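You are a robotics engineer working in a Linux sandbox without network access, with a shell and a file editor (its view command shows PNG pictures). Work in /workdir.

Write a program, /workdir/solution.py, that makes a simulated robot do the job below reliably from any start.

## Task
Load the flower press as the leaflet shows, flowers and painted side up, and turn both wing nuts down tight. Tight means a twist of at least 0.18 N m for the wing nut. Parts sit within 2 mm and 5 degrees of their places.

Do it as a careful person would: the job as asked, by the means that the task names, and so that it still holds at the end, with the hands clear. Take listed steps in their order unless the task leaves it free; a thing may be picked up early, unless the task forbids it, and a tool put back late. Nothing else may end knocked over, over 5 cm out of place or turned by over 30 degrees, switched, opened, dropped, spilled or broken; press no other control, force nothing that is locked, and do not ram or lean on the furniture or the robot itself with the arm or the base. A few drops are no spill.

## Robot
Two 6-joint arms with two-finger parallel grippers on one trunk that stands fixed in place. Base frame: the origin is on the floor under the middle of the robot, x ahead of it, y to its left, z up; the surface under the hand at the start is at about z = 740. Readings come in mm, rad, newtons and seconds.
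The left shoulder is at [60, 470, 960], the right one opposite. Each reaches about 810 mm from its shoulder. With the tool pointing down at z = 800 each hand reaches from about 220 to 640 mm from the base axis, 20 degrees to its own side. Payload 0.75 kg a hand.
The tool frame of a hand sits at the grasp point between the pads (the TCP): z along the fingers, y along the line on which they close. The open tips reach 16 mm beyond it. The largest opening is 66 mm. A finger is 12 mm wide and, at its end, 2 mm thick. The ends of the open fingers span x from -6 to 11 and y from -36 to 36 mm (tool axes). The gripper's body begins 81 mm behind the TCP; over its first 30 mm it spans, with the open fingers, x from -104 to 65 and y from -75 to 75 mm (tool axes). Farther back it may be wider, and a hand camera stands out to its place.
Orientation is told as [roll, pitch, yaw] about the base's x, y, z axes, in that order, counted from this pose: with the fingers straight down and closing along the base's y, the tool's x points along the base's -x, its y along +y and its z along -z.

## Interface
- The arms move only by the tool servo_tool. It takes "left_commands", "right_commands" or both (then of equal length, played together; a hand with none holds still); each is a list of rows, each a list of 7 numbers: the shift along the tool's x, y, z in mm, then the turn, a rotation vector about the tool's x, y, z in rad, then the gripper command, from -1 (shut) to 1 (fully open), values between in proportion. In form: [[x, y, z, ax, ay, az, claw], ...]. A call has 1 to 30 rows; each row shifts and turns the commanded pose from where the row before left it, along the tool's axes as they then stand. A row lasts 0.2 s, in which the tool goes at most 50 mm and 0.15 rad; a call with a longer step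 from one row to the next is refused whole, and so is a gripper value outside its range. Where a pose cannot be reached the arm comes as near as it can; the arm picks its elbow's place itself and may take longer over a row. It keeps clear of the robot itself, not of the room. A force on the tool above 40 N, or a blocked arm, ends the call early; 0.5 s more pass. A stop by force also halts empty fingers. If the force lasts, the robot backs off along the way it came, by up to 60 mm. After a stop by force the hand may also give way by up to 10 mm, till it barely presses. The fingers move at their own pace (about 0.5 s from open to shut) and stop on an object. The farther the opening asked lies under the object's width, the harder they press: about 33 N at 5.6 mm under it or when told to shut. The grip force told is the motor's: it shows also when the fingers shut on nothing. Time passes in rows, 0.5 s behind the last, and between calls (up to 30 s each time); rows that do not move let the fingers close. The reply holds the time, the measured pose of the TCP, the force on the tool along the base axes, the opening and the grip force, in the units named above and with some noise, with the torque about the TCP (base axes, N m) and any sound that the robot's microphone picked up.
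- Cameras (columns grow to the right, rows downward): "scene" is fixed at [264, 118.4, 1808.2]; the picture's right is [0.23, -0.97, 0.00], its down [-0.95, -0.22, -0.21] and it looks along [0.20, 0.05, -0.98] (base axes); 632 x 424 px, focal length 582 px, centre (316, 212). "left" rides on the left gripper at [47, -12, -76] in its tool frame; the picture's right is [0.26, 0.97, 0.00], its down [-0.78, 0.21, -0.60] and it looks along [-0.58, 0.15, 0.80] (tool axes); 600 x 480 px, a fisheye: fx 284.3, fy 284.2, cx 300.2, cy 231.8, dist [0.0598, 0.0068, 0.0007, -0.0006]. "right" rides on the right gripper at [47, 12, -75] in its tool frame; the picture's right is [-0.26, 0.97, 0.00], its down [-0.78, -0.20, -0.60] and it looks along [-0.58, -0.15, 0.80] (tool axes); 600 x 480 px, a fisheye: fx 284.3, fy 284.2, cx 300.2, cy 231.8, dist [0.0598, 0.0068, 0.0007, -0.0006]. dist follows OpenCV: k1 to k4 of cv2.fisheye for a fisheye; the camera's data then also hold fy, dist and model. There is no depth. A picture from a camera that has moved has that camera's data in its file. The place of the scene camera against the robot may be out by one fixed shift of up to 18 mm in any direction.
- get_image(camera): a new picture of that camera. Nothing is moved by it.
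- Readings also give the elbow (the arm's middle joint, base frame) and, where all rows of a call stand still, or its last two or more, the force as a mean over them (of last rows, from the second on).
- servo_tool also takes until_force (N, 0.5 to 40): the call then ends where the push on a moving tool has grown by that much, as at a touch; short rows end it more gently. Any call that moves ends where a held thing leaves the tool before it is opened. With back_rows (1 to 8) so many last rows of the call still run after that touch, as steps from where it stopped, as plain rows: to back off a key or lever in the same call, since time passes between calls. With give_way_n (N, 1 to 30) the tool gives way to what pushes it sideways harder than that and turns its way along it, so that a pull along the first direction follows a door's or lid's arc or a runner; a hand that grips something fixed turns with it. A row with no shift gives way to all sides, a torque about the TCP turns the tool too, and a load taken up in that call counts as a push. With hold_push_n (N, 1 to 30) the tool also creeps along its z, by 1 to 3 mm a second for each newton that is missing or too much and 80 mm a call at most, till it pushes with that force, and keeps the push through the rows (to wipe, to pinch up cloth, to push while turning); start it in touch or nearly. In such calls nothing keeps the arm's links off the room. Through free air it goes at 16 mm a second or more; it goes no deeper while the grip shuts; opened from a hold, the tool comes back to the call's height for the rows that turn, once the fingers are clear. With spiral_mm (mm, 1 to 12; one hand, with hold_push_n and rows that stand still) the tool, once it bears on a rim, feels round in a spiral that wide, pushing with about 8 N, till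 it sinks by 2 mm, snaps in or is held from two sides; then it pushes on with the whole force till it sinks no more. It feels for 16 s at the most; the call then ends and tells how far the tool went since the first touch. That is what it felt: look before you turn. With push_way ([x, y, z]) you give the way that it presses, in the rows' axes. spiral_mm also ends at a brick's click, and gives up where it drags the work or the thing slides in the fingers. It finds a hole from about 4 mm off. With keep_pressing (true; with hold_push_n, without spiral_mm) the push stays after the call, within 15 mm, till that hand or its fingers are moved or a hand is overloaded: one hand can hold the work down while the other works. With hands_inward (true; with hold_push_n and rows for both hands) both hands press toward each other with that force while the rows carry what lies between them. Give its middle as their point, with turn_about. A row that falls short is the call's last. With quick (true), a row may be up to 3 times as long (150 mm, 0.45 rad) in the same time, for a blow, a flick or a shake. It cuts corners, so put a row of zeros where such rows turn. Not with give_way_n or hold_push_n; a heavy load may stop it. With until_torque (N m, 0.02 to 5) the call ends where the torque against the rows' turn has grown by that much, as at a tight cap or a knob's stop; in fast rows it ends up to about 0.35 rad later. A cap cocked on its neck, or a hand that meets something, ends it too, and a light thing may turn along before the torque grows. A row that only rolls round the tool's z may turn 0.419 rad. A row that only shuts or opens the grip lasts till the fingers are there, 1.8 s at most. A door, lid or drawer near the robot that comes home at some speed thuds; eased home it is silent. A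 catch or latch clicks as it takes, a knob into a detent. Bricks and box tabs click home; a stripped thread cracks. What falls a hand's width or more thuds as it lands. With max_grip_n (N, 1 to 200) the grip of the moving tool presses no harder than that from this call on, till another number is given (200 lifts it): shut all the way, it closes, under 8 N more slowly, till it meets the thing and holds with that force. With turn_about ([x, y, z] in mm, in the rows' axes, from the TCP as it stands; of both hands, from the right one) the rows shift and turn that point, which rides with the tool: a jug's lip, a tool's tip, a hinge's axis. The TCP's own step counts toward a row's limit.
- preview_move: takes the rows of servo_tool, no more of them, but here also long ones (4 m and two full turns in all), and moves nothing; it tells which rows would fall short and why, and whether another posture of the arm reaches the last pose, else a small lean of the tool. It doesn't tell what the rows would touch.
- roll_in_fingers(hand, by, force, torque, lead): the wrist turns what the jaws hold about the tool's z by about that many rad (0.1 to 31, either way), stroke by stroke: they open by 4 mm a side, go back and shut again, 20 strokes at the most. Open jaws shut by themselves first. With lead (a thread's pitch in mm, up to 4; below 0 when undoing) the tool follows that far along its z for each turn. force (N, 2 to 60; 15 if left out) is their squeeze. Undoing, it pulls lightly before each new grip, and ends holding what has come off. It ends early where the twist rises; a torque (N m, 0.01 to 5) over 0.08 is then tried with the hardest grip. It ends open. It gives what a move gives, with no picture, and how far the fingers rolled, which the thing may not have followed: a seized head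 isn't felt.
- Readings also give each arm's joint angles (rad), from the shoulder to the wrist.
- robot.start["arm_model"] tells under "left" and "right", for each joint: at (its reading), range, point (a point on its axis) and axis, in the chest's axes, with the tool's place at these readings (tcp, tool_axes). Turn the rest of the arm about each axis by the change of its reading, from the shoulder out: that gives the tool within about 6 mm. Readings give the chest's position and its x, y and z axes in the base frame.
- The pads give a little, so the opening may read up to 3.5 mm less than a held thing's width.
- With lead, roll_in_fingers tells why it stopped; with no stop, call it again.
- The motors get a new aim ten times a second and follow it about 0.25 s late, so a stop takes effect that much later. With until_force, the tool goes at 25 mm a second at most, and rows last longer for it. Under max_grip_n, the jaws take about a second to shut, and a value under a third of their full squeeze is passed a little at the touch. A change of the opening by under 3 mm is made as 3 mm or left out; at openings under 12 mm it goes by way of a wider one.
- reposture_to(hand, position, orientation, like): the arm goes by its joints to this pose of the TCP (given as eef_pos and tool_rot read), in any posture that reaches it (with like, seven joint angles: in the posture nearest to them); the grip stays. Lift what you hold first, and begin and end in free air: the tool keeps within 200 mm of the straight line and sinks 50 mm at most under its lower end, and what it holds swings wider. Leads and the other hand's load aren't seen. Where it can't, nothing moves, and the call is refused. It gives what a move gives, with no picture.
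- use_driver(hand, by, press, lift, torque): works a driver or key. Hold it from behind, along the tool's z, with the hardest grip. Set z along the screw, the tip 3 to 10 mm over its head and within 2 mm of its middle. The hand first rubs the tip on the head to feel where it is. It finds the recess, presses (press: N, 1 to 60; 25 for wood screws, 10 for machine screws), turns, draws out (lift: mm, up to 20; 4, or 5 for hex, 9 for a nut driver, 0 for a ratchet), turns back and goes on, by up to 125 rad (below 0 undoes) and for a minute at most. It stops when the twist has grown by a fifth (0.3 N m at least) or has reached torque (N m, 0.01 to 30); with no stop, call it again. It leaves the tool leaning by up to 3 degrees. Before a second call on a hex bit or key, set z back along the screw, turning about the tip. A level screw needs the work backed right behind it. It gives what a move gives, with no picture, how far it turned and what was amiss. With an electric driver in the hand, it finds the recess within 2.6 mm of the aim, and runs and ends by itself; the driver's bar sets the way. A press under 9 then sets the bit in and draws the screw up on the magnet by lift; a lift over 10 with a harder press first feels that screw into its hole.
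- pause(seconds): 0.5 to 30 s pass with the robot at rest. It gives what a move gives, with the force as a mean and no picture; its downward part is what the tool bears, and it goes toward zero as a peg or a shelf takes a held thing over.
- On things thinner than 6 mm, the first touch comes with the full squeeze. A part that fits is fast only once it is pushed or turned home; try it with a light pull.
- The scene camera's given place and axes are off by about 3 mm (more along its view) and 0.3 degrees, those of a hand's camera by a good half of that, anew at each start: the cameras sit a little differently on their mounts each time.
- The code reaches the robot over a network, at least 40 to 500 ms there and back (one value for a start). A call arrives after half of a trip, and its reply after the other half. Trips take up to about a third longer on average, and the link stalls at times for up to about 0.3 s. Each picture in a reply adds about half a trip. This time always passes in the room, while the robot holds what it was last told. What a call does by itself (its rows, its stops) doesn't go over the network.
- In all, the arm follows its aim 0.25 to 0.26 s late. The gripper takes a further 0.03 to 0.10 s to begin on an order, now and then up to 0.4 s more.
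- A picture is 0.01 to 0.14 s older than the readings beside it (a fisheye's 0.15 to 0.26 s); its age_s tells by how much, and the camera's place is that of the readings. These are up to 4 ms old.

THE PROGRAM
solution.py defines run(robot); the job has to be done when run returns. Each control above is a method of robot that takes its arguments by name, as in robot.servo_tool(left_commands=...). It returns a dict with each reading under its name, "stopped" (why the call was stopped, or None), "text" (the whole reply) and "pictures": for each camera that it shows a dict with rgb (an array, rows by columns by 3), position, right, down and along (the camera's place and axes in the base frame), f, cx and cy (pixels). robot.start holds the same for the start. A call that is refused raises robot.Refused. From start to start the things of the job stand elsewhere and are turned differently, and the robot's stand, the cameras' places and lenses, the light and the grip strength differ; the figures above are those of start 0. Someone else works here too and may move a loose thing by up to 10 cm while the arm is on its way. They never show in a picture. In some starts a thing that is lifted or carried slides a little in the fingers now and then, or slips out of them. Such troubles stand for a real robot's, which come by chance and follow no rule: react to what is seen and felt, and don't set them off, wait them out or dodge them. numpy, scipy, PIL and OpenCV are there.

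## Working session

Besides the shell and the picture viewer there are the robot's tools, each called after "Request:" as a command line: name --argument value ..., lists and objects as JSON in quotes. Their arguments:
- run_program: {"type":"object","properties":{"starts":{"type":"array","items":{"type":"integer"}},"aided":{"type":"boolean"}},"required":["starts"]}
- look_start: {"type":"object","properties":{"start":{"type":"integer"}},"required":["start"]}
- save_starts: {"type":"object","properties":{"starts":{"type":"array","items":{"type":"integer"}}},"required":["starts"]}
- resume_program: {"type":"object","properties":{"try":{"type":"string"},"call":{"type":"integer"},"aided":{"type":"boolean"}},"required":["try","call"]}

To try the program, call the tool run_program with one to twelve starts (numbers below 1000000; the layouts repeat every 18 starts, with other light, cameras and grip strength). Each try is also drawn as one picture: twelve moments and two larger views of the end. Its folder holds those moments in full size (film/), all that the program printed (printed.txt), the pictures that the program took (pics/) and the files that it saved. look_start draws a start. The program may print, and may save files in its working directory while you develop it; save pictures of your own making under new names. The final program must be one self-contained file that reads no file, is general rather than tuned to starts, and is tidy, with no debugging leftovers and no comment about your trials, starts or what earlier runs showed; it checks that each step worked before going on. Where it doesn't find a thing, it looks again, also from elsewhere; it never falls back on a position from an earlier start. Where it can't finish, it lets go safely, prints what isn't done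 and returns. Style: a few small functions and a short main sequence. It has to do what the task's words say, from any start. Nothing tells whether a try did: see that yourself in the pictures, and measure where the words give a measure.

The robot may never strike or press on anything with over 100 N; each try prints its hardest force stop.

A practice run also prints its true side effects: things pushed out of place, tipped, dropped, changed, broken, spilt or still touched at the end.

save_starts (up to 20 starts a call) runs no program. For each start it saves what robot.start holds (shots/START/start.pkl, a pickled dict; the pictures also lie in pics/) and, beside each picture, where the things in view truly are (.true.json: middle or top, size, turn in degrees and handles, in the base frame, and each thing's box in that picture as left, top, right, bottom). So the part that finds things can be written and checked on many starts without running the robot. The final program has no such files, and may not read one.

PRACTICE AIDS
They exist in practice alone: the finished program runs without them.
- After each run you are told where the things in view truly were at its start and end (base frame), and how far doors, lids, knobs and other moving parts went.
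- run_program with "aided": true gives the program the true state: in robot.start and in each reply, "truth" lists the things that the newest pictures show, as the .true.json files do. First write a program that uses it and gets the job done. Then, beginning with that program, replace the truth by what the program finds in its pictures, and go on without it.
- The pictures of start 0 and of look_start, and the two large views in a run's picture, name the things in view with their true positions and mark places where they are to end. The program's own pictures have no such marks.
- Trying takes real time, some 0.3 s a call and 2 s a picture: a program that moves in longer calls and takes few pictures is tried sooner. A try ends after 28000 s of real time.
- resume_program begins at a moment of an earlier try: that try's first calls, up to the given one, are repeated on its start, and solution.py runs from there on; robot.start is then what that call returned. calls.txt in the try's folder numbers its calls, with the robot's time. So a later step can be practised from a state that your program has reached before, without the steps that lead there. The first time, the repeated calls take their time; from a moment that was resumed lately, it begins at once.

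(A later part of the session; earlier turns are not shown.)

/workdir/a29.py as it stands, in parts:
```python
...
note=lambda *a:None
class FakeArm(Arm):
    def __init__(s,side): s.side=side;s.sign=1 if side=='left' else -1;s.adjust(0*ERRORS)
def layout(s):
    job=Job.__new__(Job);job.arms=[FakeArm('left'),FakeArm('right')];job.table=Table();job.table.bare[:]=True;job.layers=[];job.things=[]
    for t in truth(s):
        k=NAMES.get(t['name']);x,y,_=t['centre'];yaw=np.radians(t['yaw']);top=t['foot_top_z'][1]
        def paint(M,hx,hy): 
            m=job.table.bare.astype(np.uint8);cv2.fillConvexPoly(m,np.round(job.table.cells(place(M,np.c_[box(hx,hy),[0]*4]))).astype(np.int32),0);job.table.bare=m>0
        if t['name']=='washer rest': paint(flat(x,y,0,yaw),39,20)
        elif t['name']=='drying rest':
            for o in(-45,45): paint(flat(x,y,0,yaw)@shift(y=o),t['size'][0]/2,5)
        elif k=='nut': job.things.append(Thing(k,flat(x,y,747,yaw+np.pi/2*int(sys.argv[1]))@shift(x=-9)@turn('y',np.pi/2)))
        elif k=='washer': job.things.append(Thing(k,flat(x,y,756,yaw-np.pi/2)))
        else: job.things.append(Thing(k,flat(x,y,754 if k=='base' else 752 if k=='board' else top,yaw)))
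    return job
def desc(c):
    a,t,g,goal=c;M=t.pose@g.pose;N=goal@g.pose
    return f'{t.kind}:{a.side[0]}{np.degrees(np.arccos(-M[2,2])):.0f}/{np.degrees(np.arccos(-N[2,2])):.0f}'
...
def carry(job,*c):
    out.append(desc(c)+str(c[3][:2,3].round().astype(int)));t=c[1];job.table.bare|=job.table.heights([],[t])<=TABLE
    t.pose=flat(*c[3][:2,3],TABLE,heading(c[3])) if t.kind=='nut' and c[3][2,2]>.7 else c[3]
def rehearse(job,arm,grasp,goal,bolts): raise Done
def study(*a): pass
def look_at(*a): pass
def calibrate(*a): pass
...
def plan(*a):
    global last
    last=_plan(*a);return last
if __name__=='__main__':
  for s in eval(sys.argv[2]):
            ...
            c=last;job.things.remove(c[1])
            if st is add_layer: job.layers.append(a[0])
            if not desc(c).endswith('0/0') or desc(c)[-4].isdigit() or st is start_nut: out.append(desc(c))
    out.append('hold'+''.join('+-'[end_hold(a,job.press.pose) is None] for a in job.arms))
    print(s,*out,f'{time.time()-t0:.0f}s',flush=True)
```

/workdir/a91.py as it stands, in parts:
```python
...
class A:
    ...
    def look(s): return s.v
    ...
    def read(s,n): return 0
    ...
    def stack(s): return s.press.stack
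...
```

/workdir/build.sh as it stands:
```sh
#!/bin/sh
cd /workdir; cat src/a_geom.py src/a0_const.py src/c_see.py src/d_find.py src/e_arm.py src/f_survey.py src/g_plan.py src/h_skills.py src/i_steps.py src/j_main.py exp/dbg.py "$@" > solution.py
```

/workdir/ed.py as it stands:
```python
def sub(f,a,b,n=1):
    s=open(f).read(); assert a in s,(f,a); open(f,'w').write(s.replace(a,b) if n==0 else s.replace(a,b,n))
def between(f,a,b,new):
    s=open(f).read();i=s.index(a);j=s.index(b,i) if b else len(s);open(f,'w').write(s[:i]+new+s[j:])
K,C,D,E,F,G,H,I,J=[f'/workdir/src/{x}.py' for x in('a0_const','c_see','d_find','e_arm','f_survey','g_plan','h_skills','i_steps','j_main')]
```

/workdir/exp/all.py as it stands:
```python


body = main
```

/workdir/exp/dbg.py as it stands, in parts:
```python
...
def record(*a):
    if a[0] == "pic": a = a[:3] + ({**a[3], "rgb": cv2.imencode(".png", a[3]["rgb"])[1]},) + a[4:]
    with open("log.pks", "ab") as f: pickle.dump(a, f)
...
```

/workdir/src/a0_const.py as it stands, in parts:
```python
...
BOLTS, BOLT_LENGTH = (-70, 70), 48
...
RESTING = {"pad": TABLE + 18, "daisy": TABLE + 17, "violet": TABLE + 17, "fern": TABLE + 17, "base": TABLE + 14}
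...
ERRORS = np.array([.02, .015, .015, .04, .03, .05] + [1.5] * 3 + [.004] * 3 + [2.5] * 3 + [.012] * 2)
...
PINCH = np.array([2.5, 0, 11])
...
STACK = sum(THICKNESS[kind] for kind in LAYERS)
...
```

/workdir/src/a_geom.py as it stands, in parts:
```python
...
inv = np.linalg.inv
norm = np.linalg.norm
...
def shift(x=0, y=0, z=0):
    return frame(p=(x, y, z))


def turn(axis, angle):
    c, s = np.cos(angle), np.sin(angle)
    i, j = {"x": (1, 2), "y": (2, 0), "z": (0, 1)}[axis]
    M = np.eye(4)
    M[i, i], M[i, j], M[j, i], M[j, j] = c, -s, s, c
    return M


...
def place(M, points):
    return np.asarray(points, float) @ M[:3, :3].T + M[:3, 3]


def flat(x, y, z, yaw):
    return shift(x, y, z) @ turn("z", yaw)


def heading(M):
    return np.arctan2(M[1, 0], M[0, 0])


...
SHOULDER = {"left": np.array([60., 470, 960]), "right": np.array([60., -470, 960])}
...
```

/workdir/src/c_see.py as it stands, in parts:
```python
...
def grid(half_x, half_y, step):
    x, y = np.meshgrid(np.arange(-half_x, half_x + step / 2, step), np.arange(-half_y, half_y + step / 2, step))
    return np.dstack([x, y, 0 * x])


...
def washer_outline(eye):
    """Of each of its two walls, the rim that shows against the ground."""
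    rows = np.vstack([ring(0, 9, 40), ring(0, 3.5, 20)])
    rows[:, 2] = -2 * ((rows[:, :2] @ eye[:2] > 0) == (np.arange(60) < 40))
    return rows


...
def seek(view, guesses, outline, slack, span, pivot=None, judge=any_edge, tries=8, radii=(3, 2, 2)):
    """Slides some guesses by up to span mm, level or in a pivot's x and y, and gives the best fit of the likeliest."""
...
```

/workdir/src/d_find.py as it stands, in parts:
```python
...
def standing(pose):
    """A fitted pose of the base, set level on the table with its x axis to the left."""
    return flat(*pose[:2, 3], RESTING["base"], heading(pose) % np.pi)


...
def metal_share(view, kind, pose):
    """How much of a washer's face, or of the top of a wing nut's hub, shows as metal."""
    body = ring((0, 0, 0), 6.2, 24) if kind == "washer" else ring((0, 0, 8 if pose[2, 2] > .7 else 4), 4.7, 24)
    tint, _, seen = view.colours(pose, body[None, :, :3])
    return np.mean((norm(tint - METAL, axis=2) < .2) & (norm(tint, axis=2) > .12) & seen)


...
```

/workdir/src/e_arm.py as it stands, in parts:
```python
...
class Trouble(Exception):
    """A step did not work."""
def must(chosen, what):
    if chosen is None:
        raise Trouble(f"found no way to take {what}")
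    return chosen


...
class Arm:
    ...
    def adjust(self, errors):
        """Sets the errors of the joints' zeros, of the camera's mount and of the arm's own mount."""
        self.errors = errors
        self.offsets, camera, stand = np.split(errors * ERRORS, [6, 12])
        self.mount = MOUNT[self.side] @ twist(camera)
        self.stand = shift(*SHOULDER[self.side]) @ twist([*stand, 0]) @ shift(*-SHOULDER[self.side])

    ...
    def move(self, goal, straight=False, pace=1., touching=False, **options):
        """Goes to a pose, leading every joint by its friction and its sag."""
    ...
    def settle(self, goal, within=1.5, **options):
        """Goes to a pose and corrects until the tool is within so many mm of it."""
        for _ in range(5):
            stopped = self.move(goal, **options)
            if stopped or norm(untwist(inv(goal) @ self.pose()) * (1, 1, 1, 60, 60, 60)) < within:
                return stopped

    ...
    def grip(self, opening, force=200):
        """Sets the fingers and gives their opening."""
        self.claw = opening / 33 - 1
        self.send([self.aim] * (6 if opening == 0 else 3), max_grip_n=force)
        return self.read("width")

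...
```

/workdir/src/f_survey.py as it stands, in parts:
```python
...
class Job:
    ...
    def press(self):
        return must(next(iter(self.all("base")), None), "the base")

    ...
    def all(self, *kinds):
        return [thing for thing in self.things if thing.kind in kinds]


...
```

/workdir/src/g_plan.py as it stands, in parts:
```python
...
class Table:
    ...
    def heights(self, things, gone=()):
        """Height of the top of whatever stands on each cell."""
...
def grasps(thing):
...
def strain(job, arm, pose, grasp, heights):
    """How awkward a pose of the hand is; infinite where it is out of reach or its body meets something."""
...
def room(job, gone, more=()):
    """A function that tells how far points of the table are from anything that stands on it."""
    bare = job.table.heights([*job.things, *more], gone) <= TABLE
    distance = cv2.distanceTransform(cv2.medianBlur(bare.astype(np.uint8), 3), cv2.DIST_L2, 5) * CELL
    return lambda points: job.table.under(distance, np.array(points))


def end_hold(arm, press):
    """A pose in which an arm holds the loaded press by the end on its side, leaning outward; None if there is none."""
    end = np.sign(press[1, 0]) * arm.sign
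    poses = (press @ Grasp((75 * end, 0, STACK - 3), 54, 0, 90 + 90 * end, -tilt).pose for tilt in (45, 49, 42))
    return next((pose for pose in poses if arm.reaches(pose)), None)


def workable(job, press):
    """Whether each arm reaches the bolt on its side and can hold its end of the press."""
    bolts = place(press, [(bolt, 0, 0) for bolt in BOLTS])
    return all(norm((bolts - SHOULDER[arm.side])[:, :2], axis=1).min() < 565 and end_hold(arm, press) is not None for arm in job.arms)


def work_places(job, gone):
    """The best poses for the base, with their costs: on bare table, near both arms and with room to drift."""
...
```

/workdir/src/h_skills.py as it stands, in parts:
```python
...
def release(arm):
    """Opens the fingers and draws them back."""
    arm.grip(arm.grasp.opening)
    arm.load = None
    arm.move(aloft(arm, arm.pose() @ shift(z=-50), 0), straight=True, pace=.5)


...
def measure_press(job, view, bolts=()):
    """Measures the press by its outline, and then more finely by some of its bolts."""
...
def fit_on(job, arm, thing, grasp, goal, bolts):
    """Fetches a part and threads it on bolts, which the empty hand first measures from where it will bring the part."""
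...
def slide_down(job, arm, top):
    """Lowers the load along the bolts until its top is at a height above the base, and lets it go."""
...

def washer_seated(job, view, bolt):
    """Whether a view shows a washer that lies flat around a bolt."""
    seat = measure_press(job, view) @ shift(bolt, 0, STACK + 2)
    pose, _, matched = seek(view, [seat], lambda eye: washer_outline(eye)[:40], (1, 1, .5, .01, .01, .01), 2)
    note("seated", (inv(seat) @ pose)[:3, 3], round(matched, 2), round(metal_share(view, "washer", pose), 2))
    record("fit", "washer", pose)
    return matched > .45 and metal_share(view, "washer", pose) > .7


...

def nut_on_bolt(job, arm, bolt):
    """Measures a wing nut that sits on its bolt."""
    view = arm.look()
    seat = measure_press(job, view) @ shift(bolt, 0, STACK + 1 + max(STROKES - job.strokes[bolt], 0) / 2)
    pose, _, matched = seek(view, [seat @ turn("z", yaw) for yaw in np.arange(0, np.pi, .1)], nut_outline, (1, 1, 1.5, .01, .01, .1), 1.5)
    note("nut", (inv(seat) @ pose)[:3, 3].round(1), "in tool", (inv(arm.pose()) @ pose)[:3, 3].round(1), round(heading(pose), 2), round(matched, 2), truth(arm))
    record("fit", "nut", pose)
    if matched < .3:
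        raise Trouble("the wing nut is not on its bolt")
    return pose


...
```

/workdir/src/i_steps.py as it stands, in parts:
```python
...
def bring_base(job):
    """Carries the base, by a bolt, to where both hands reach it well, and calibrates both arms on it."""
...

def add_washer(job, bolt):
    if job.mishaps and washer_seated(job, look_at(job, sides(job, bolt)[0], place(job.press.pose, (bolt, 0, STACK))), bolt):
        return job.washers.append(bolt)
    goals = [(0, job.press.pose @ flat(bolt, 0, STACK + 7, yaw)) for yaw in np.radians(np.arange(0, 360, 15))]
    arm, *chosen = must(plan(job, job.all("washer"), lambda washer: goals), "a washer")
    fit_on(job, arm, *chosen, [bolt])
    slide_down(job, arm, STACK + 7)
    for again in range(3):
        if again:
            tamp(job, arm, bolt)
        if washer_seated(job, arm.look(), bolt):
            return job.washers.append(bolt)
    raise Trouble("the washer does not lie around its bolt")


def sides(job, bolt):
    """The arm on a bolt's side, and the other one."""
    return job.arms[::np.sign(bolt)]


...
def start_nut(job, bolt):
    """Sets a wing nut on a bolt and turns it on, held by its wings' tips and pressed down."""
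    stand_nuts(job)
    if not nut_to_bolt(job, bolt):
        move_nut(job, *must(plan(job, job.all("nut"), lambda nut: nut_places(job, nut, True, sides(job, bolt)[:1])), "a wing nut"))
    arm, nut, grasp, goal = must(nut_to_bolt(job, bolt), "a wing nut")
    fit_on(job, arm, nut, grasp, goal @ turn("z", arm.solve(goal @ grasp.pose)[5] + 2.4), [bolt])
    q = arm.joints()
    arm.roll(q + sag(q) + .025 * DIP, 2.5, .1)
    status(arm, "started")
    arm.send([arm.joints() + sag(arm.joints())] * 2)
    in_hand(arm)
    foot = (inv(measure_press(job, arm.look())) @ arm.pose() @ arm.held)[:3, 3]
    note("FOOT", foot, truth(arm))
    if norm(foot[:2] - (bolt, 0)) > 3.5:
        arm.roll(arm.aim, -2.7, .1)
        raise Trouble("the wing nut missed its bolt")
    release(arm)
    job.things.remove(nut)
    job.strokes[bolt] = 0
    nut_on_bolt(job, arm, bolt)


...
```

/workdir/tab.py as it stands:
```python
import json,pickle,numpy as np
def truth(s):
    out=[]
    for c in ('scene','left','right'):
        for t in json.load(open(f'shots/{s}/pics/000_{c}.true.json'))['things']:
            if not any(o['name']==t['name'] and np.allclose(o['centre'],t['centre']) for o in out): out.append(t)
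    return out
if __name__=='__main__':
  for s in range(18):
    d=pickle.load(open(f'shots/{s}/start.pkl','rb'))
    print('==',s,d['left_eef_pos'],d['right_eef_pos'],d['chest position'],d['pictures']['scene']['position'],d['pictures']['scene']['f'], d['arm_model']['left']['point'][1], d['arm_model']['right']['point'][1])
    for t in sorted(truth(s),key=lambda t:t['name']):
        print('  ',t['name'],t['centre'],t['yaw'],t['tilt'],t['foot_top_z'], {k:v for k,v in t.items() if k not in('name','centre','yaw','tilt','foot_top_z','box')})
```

```bash
cd /workdir; cat > p6.py <<'E'
from ed import *
between(H,'def washer_seated','def nut_on_bolt','''def washer_shows(job, view, bolt):
    """How well a view shows a washer that lies flat around a bolt."""
    seat = measure_press(job, view) @ shift(bolt, 0, STACK + 2)
    pose, _, matched = seek(view, [seat], lambda eye: washer_outline(eye)[:40], (1, 1, .5, .01, .01, .01), 4)
    note("seated", (inv(seat) @ pose)[:3, 3], round(matched, 2), round(metal_share(view, "washer", pose), 2))
    record("fit", "washer", pose)
    return matched * metal_share(view, "washer", pose)


def tamp(arm, over):
    """Pushes a washer that hangs on its bolt down with the fingertips; over is a pose of the hand with the bolt between them."""
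    goal = shift(z=RESTING["base"] + STACK + 6 - place(over, PINCH)[2]) @ over
    arm.grip(11)
    arm.settle(shift(z=22) @ goal, straight=True, pace=.4)
    arm.move(goal, straight=True, pace=.15, touching=True)
    release(arm)


''')
sub(H,'nut_outline, (1, 1, 1.5, .01, .01, .1), 1.5)','nut_outline, (1, 1, 1, .01, .01, .1), 4)')
between(I,'def add_washer','def sides','''def add_washer(job, bolt):
    if job.mishaps and washer_shows(job, look_at(job, sides(job, bolt)[0], place(job.press.pose, (bolt, 0, STACK))), bolt) > .65:
        return job.washers.append(bolt)
    goals = [(0, job.press.pose @ flat(bolt, 0, STACK + 7, yaw)) for yaw in np.radians(np.arange(0, 360, 15))]
    arm, *chosen = must(plan(job, job.all("washer"), lambda washer: goals), "a washer")
    fit_on(job, arm, *chosen, [bolt])
    over = arm.pose()
    slide_down(job, arm, STACK + 7)
    for least in (.7, .65, .5):
        if washer_shows(job, arm.look(), bolt) > least:
            return job.washers.append(bolt)
        tamp(arm, over)
    raise Trouble("the washer does not lie around its bolt")


''')
sub(I,'(bolt, 0)) > 3.5:','(bolt, 0)) > 5.5:')
s=open('a29.py').read()
s=s.replace("s.adjust(0*ERRORS)","s.adjust(RNG.normal(size=len(ERRORS))*float(sys.argv[3]))").replace("class FakeArm","RNG=np.random.default_rng(int(sys.argv[4]))\nclass FakeArm")
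s=s.replace("job.things=[]\n","job.things=[];job.mishaps=0;job.dice=RNG;job.washers=[];job.strokes={}\n",1)
s=s.replace("def rehearse(job,arm,grasp,goal,bolts): raise Done","def fit_on(*a): raise Done\nmove_nut=carry\ndef measure_press(job,*a): job.press.pose=standing(job.press.pose)")
s=s.replace("out.append('hold'+''.join('+-'[end_hold(a,job.press.pose) is None] for a in job.arms))","out.append('drift%d'%next((d for d in range(0,30,2) if not workable(job,shift(-d)@job.press.pose)),30)+' gap%.0f'%room(job,[job.press])(place(job.press.pose,grid(85,27,9).reshape(-1,3))).min())")
s=s.replace("if st is add_layer: job.layers.append(a[0])","if st is add_layer: job.layers.append(a[0]);job.press.stack=job.stack()")
s=s.replace("if not desc(c).endswith('0/0') or desc(c)[-4].isdigit() or st is start_nut: out.append(desc(c))","if st is start_nut: out.append(desc(c))")
open('a29.py','w').write(s)
E
python p6.py; ./build.sh exp/all.py; (python a29.py 1 'range(9)' 1 0 >o1 2>&1 & python a29.py 1 'range(9,18)' 1 1 > o2 2>&1; wait); cat o1 o2 | cut -c1-230
```

```text
0 nut:r40/39[ 355 -330] nut:l40/39[280 195] base:l15/15[257   0] nut:r0/0 nut:l0/0 drift14 gap34 4s
1 nut:l25/54[ 280 -180] nut:l40/39[280 180] base:r15/15[277   0] nut:r0/0 nut:l0/0 drift16 gap61 5s
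2 nut:r40/39[ 400 -135] nut:r50/40[ 280 -180] base:l15/15[277   0] nut:r0/0 nut:r0/0 drift30 gap61 5s
3 nut:l40/39[385 120] nut:l40/50[ 325 -180] base:l15/15[257   0] nut:r0/0 nut:l0/0 drift20 gap19 2s
4 nut:l40/50[ 400 -135] nut:l25/54[ 295 -180] base:r30/30[277   0] nut:r0/0 nut:r0/0 drift22 gap49 5s
5 nut:l40/50[ 295 -180] nut:r50/40[ 310 -285] base:l0/0[277   0] nut:r0/0 nut:r0/0 drift18 gap44 4s
6 nut:l40/50[ 385 -135] nut:r25/42[ 280 -180] FAIL bring_base FAIL add_layer FAIL add_layer FAIL add_layer FAIL add_layer FAIL add_layer FAIL add_layer FAIL add_layer FAIL add_layer nut:r0/0[ 385 -135] FAIL start_nut nut:r30/41[29
7 nut:l45/45[ 391 -144] nut:r20/38[ 385 -150] nut:r40/39[ 280 -180] base:l0/0[277   0] nut:r0/0 nut:r0/0 drift24 gap157 7s
8 nut:l40/50[ 325 -180] nut:l25/42[310 180] base:r15/15[277   0] nut:r0/0 nut:l0/0 drift20 gap45 4s
9 nut:l40/39[400 180] base:l0/0[261 -45] nut:r35/35[ 406 -180] nut:r40/39[ 400 -180] nut:r0/0 nut:l0/0 drift12 gap32 3s
10 nut:r15/52[ 355 -165] nut:l30/49[400 -60] base:l0/0[277   0] nut:r0/0 nut:r0/0 drift22 gap72 6s
11 nut:l40/50[ 355 -165] nut:l35/35[385 -66] nut:r40/39[ 280 -225] base:l0/0[277   0] nut:r0/0 nut:r0/0 drift22 gap91 6s
12 nut:r40/50[295 180] nut:l25/54[ 400 -135] base:l30/30[281   0] nut:r0/0 nut:l0/0 drift14 gap54 5s
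13 nut:l40/50[ 385 -135] nut:l25/42[310 180] base:l30/30[281   0] nut:r0/0 nut:l0/0 drift30 gap58 5s
14 nut:l30/30[349 195] nut:l25/54[ 295 -180] base:l0/0[277   0] nut:l40/40[346 210] nut:l40/39[340 210] nut:r0/0 nut:l0/0 drift20 gap116 6s
15 nut:l35/44[325 345] nut:l35/44[430 180] base:l0/0[261  30] nut:l0/0 nut:l0/0 drift14 gap29 2s
16 nut:r25/42[ 325 -195] nut:r20/38[ 280 -300] base:r15/15[277   0] nut:r0/0 nut:r0/0 drift24 gap36 5s
17 nut:l40/39[310 210] base:l0/0[261  30] nut:l50/40[460 225] nut:l0/0 nut:l0/0 drift12 gap46 4s
```

```bash
cd /workdir; cat > a92.py <<'E'
import sys
sys.argv=['',1,'[]',1,int(sys.argv[1])]
exec(open('a29.py').read().replace("if __name__=='__main__'","if 0"))
for s in range(sys.argv[4],18,2):
    R=[]
    for k in range(12):
        job=layout(s);b=job.press
        job.things=[t for t in job.things if t.kind!='nut']
        h=job.table.heights(job.things,[b])
        n=sum(np.isfinite(strain(job,a,b.pose@g.pose,g,h)) for g in grasps(b) for a in job.arms)
        far={}
        for t in job.things:
            if t.kind!='base':
                far[t.kind,round(t.pose[0,3])]=sum(np.isfinite(strain(job,a,t.pose@g.pose,g,job.table.heights(job.things,[t]) if g is G[0] else H)) for G in [grasps(t)] for H in [job.table.heights(job.things,[t])] for g in G for a in job.arms) if k<4 else 99
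        R.append((n,min(far.values()),min(far,key=far.get)))
    print(s,b.pose[:2,3].round(),round(np.degrees(heading(b.pose))),[r[0] for r in R],[(int(r[1]),r[2][0]) for r in R[:4]],flush=True)
E
(python a92.py 0 >o1 2>&1 & python a92.py 1 > o2 2>&1; wait); cat o1 o2 | sed 's/np.int64//g' | cut -c1-230
```

```text
0 [584. 164.] 34 [(94), (100), (92), (101), (97), (99), (101), (97), (90), (92), (97), (96)] [(35, 'violet'), (33, 'pad'), (31, 'pad'), (35, 'board')]
2 [603.  96.] -102 [(47), (48), (51), (46), (47), (46), (47), (49), (40), (38), (46), (52)] [(36, 'board'), (36, 'board'), (36, 'board'), (36, 'board')]
4 [606.  59.] 40 [(36), (37), (41), (38), (32), (36), (36), (37), (39), (36), (36), (36)] [(29, 'washer'), (30, 'washer'), (32, 'board'), (32, 'board')]
6 [615.  98.] -138 [(39), (40), (40), (44), (42), (39), (43), (40), (39), (40), (41), (42)] [(29, 'board'), (29, 'board'), (29, 'board'), (29, 'board')]
8 [551. -50.] -19 [(73), (71), (69), (75), (74), (68), (73), (74), (74), (70), (71), (68)] [(36, 'board'), (36, 'board'), (36, 'board'), (36, 'board')]
10 [537. 130.] 100 [(118), (116), (117), (116), (120), (117), (116), (117), (119), (117), (117), (117)] [(12, 'fern'), (13, 'fern'), (17, 'fern'), (19, 'fern')]
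12 [620. 113.] -118 [(39), (40), (35), (35), (39), (35), (39), (38), (37), (36), (38), (36)] [(12, 'board'), (12, 'board'), (12, 'board'), (13, 'board')]
14 [546. 192.] -85 [(130), (123), (125), (127), (131), (145), (127), (126), (127), (133), (125), (128)] [(23, 'board'), (24, 'board'), (23, 'board'), (24, 'board')]
16 [555.   1.] 72 [(57), (60), (61), (63), (60), (64), (61), (62), (61), (60), (64), (61)] [(36, 'board'), (36, 'board'), (36, 'board'), (36, 'board')]
1 [523.  31.] -143 [(91), (91), (88), (89), (91), (86), (90), (88), (87), (88), (92), (88)] [(36, 'board'), (36, 'board'), (36, 'board'), (36, 'board')]
3 [552.  28.] 5 [(68), (69), (67), (68), (69), (59), (66), (66), (63), (68), (64), (69)] [(15, 'board'), (15, 'board'), (18, 'board'), (15, 'board')]
5 [493.  27.] 103 [(138), (133), (135), (138), (135), (130), (136), (132), (138), (132), (138), (136)] [(36, 'board'), (36, 'board'), (36, 'board'), (36, 'board')]
7 [364. 105.] 100 [(249), (254), (235), (254), (249), (247), (258), (247), (238), (263), (234), (251)] [(18, 'board'), (18, 'board'), (18, 'board'), (18, 'board')]
9 [466.   6.] -88 [(182), (173), (171), (177), (176), (170), (178), (180), (174), (178), (179), (176)] [(5, 'board'), (4, 'board'), (3, 'board'), (4, 'board')]
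11 [329. 298.] -89 [(191), (188), (183), (185), (191), (188), (187), (188), (187), (189), (188), (185)] [(35, 'board'), (35, 'board'), (32, 'violet'), (34, 'board')]
13 [646. 124.] -100 [(29), (29), (27), (28), (28), (27), (26), (28), (26), (26), (29), (28)] [(20, 'board'), (20, 'board'), (20, 'board'), (20, 'board')]
15 [524. 101.] 16 [(124), (121), (123), (121), (117), (121), (123), (126), (123), (121), (123), (124)] [(27, 'board'), (25, 'board'), (36, 'board'), (22, 'board')]
17 [528.  77.] -84 [(112), (113), (112), (107), (109), (114), (110), (111), (111), (102), (106), (108)] [(16, 'board'), (16, 'board'), (16, 'board'), (16, 'board')]
```

```bash
cd /workdir; cat > p7.py <<'E'
from ed import *
between(G,'def work_places','def nut_places','''def work_places(job, gone):
    """Poses for the base with their costs, the best of each turn: on bare table, near both arms and with room to drift."""
    distance, places = room(job, gone), []
    for yaw in (0, -.1, .1, -.2, .2, -.3, .3, -.4, .4):
        options = []
        for x, y in product(range(257, 400, 4), range(-90, 91, 15)):
            pose = flat(x, y, RESTING["base"], np.pi / 2 + yaw)
            gap = distance(place(pose, grid(85, 27, 9).reshape(-1, 3))).min()
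            if gap > 4 and workable(job, shift(-2) @ pose):
                far = np.array([norm((place(pose, (bolt, 0, 0)) - shoulder)[:2]) for bolt in BOLTS for shoulder in SHOULDER.values()])
                tight = sum(not workable(job, shift(-drift) @ pose) for drift in (6, 10, 14))
                options.append((max(35 - gap, 0) / 8 + 10 / gap + np.maximum(far - 590, 0).sum() / 20 + tight / 2
                                + abs(x - 277) / 100 + abs(y) / 100 + 2 * abs(yaw), pose))
        places += sorted(options, key=lambda option: option[0])[:2]
    return sorted(places, key=lambda option: option[0])


''')
E
python p7.py; ./build.sh exp/all.py; cat > a93.py <<'E'
import sys
sys.argv=['',1,'[]',1,int(sys.argv[1])]
exec(open('a29.py').read().replace("if __name__=='__main__'","if 0"))
for s in [[6,4,2,9,0],[12,13,3,16,8]][sys.argv[4]]:
    R=[]
    for k in range(8):
        job=layout(s);b=job.press;out=[]
        job.things=[t for t in job.things if t.kind!='nut']
        for a in job.arms: a.sightings=[]
        try: bring_base(job);R.append(out[0][5:]+'%.0f'%(np.degrees(heading(job.site))-90))
        except Trouble: R.append('FAIL')
    print(s,*R,flush=True)
E
(python a93.py 0 >o1 2>&1 & python a93.py 1 > o2 2>&1; wait); cat o1 o2 | cut -c1-230
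```

```text
6 l30/30[297   0]-17 l30/30[313   0]-17 l30/30[329 -15]-23 l30/30[325 -15]-23 l30/30[333   0]-23 l30/30[329   0]-23 l30/30[321   0]-23 l30/30[317 -15]-23
4 r30/30[277   0]0 r30/30[277   0]0 r30/30[277   0]0 r30/30[277   0]0 r30/30[277   0]0 r30/30[277   0]0 r30/30[277   0]0 r30/30[277   0]0
2 l15/15[277   0]-0 l15/15[277   0]-0 l15/15[277   0]-0 l15/15[277   0]-0 l15/15[277   0]-0 l15/15[277   0]-0 l15/15[277   0]-0 l15/15[277   0]-0
9 l0/0[269 -60]-0 l0/0[273 -60]-0 l0/0[273 -60]-0 l0/0[277 -75]-0 l0/0[261 -15]6 l0/0[261 -15]6 l0/0[261 -45]-0 l0/0[261 -45]-0
0 l15/15[257   0]0 l15/15[273   0]6 l15/15[257   0]-6 l15/15[257   0]0 l15/15[261   0]0 l15/15[261   0]0 l15/15[269   0]6 l15/15[261   0]0
12 l30/30[277   0]-6 l30/30[285   0]-6 l30/30[281   0]-6 l30/30[281   0]-6 l30/30[285   0]-6 l30/30[285   0]-6 l30/30[281   0]-6 l30/30[277   0]-11
13 l30/30[277   0]-0 l30/30[281   0]-0 l30/30[277   0]-6 l30/30[277   0]-0 l30/30[277   0]-0 l30/30[277   0]-0 l30/30[277   0]-0 l30/30[281   0]-11
3 l15/15[261   0]6 l15/15[257   0]-0 l15/15[269   0]6 l15/15[257   0]-0 l15/15[257  15]-6 l15/15[257   0]6 l15/15[257   0]-0 l15/15[257   0]-0
16 r15/15[277   0]0 r15/15[277   0]0 r15/15[273   0]-6 r15/15[277   0]0 r15/15[277   0]0 r15/15[277   0]0 r15/15[277   0]6 r15/15[277   0]0
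8 r15/15[273   0]-0 r15/15[277   0]6 r15/15[273   0]-0 r15/15[273   0]-0 r15/15[273   0]-0 r15/15[273   0]-0 r15/15[273   0]-0 r15/15[273   0]-0
```

```bash
cd /workdir; cat > p8.py <<'E'
from ed import *
between(I,'def bring_base','def slide_back','''def bring_base(job):
    """Carries the base by a bolt, in two goes if need be, to where both hands reach it well, and calibrates both arms on it."""
    base, places = job.press, work_places(job, [job.press])
    for _ in range(2):
        goals = [(cost + (1 - flip * pose[:3, 0] @ base.pose[:3, 0]) / 2, pose @ turn("z", np.arccos(flip)))
                 for cost, pose in places for flip in (1, -1)]
        arm, _, grasp, goal = must(plan(job, [base], lambda base: goals), "the base")
        measure_press(job, carry(job, arm, base, grasp, goal))
        job.site = standing(goal)
        if any(np.allclose(pose, job.site) for cost, pose in places if cost < places[0][0] + .6):
            break
    for arm in sorted(job.arms, key=lambda other: other is not arm):
        arm.sightings = [sighting for sighting in arm.sightings if sighting[0] != "base"]
        study(arm, look_at(job, arm, base.pose[:3, 3], 130))
    calibrate(job.arms)


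''')
E
python p8.py; ./build.sh exp/all.py; python a29.py 1 '[6,12,9]' 1 3
```

```text
6 nut:l40/39[370 165] nut:r25/42[ 370 -165] base:l30/30[329 -15] base:r0/0[285   0] nut:r0/0 nut:l0/0 drift16 gap123 10s
12 nut:r40/50[295 180] nut:l25/54[ 400 -135] base:l30/30[277   0] nut:r0/0 nut:l0/0 drift24 gap49 9s
9 nut:l40/50[ 295 -195] base:l0/0[257 -15] nut:r40/40[ 409 -186] nut:r25/54[ 415 -180] nut:r0/0 nut:r0/0 drift10 gap31 4s
```

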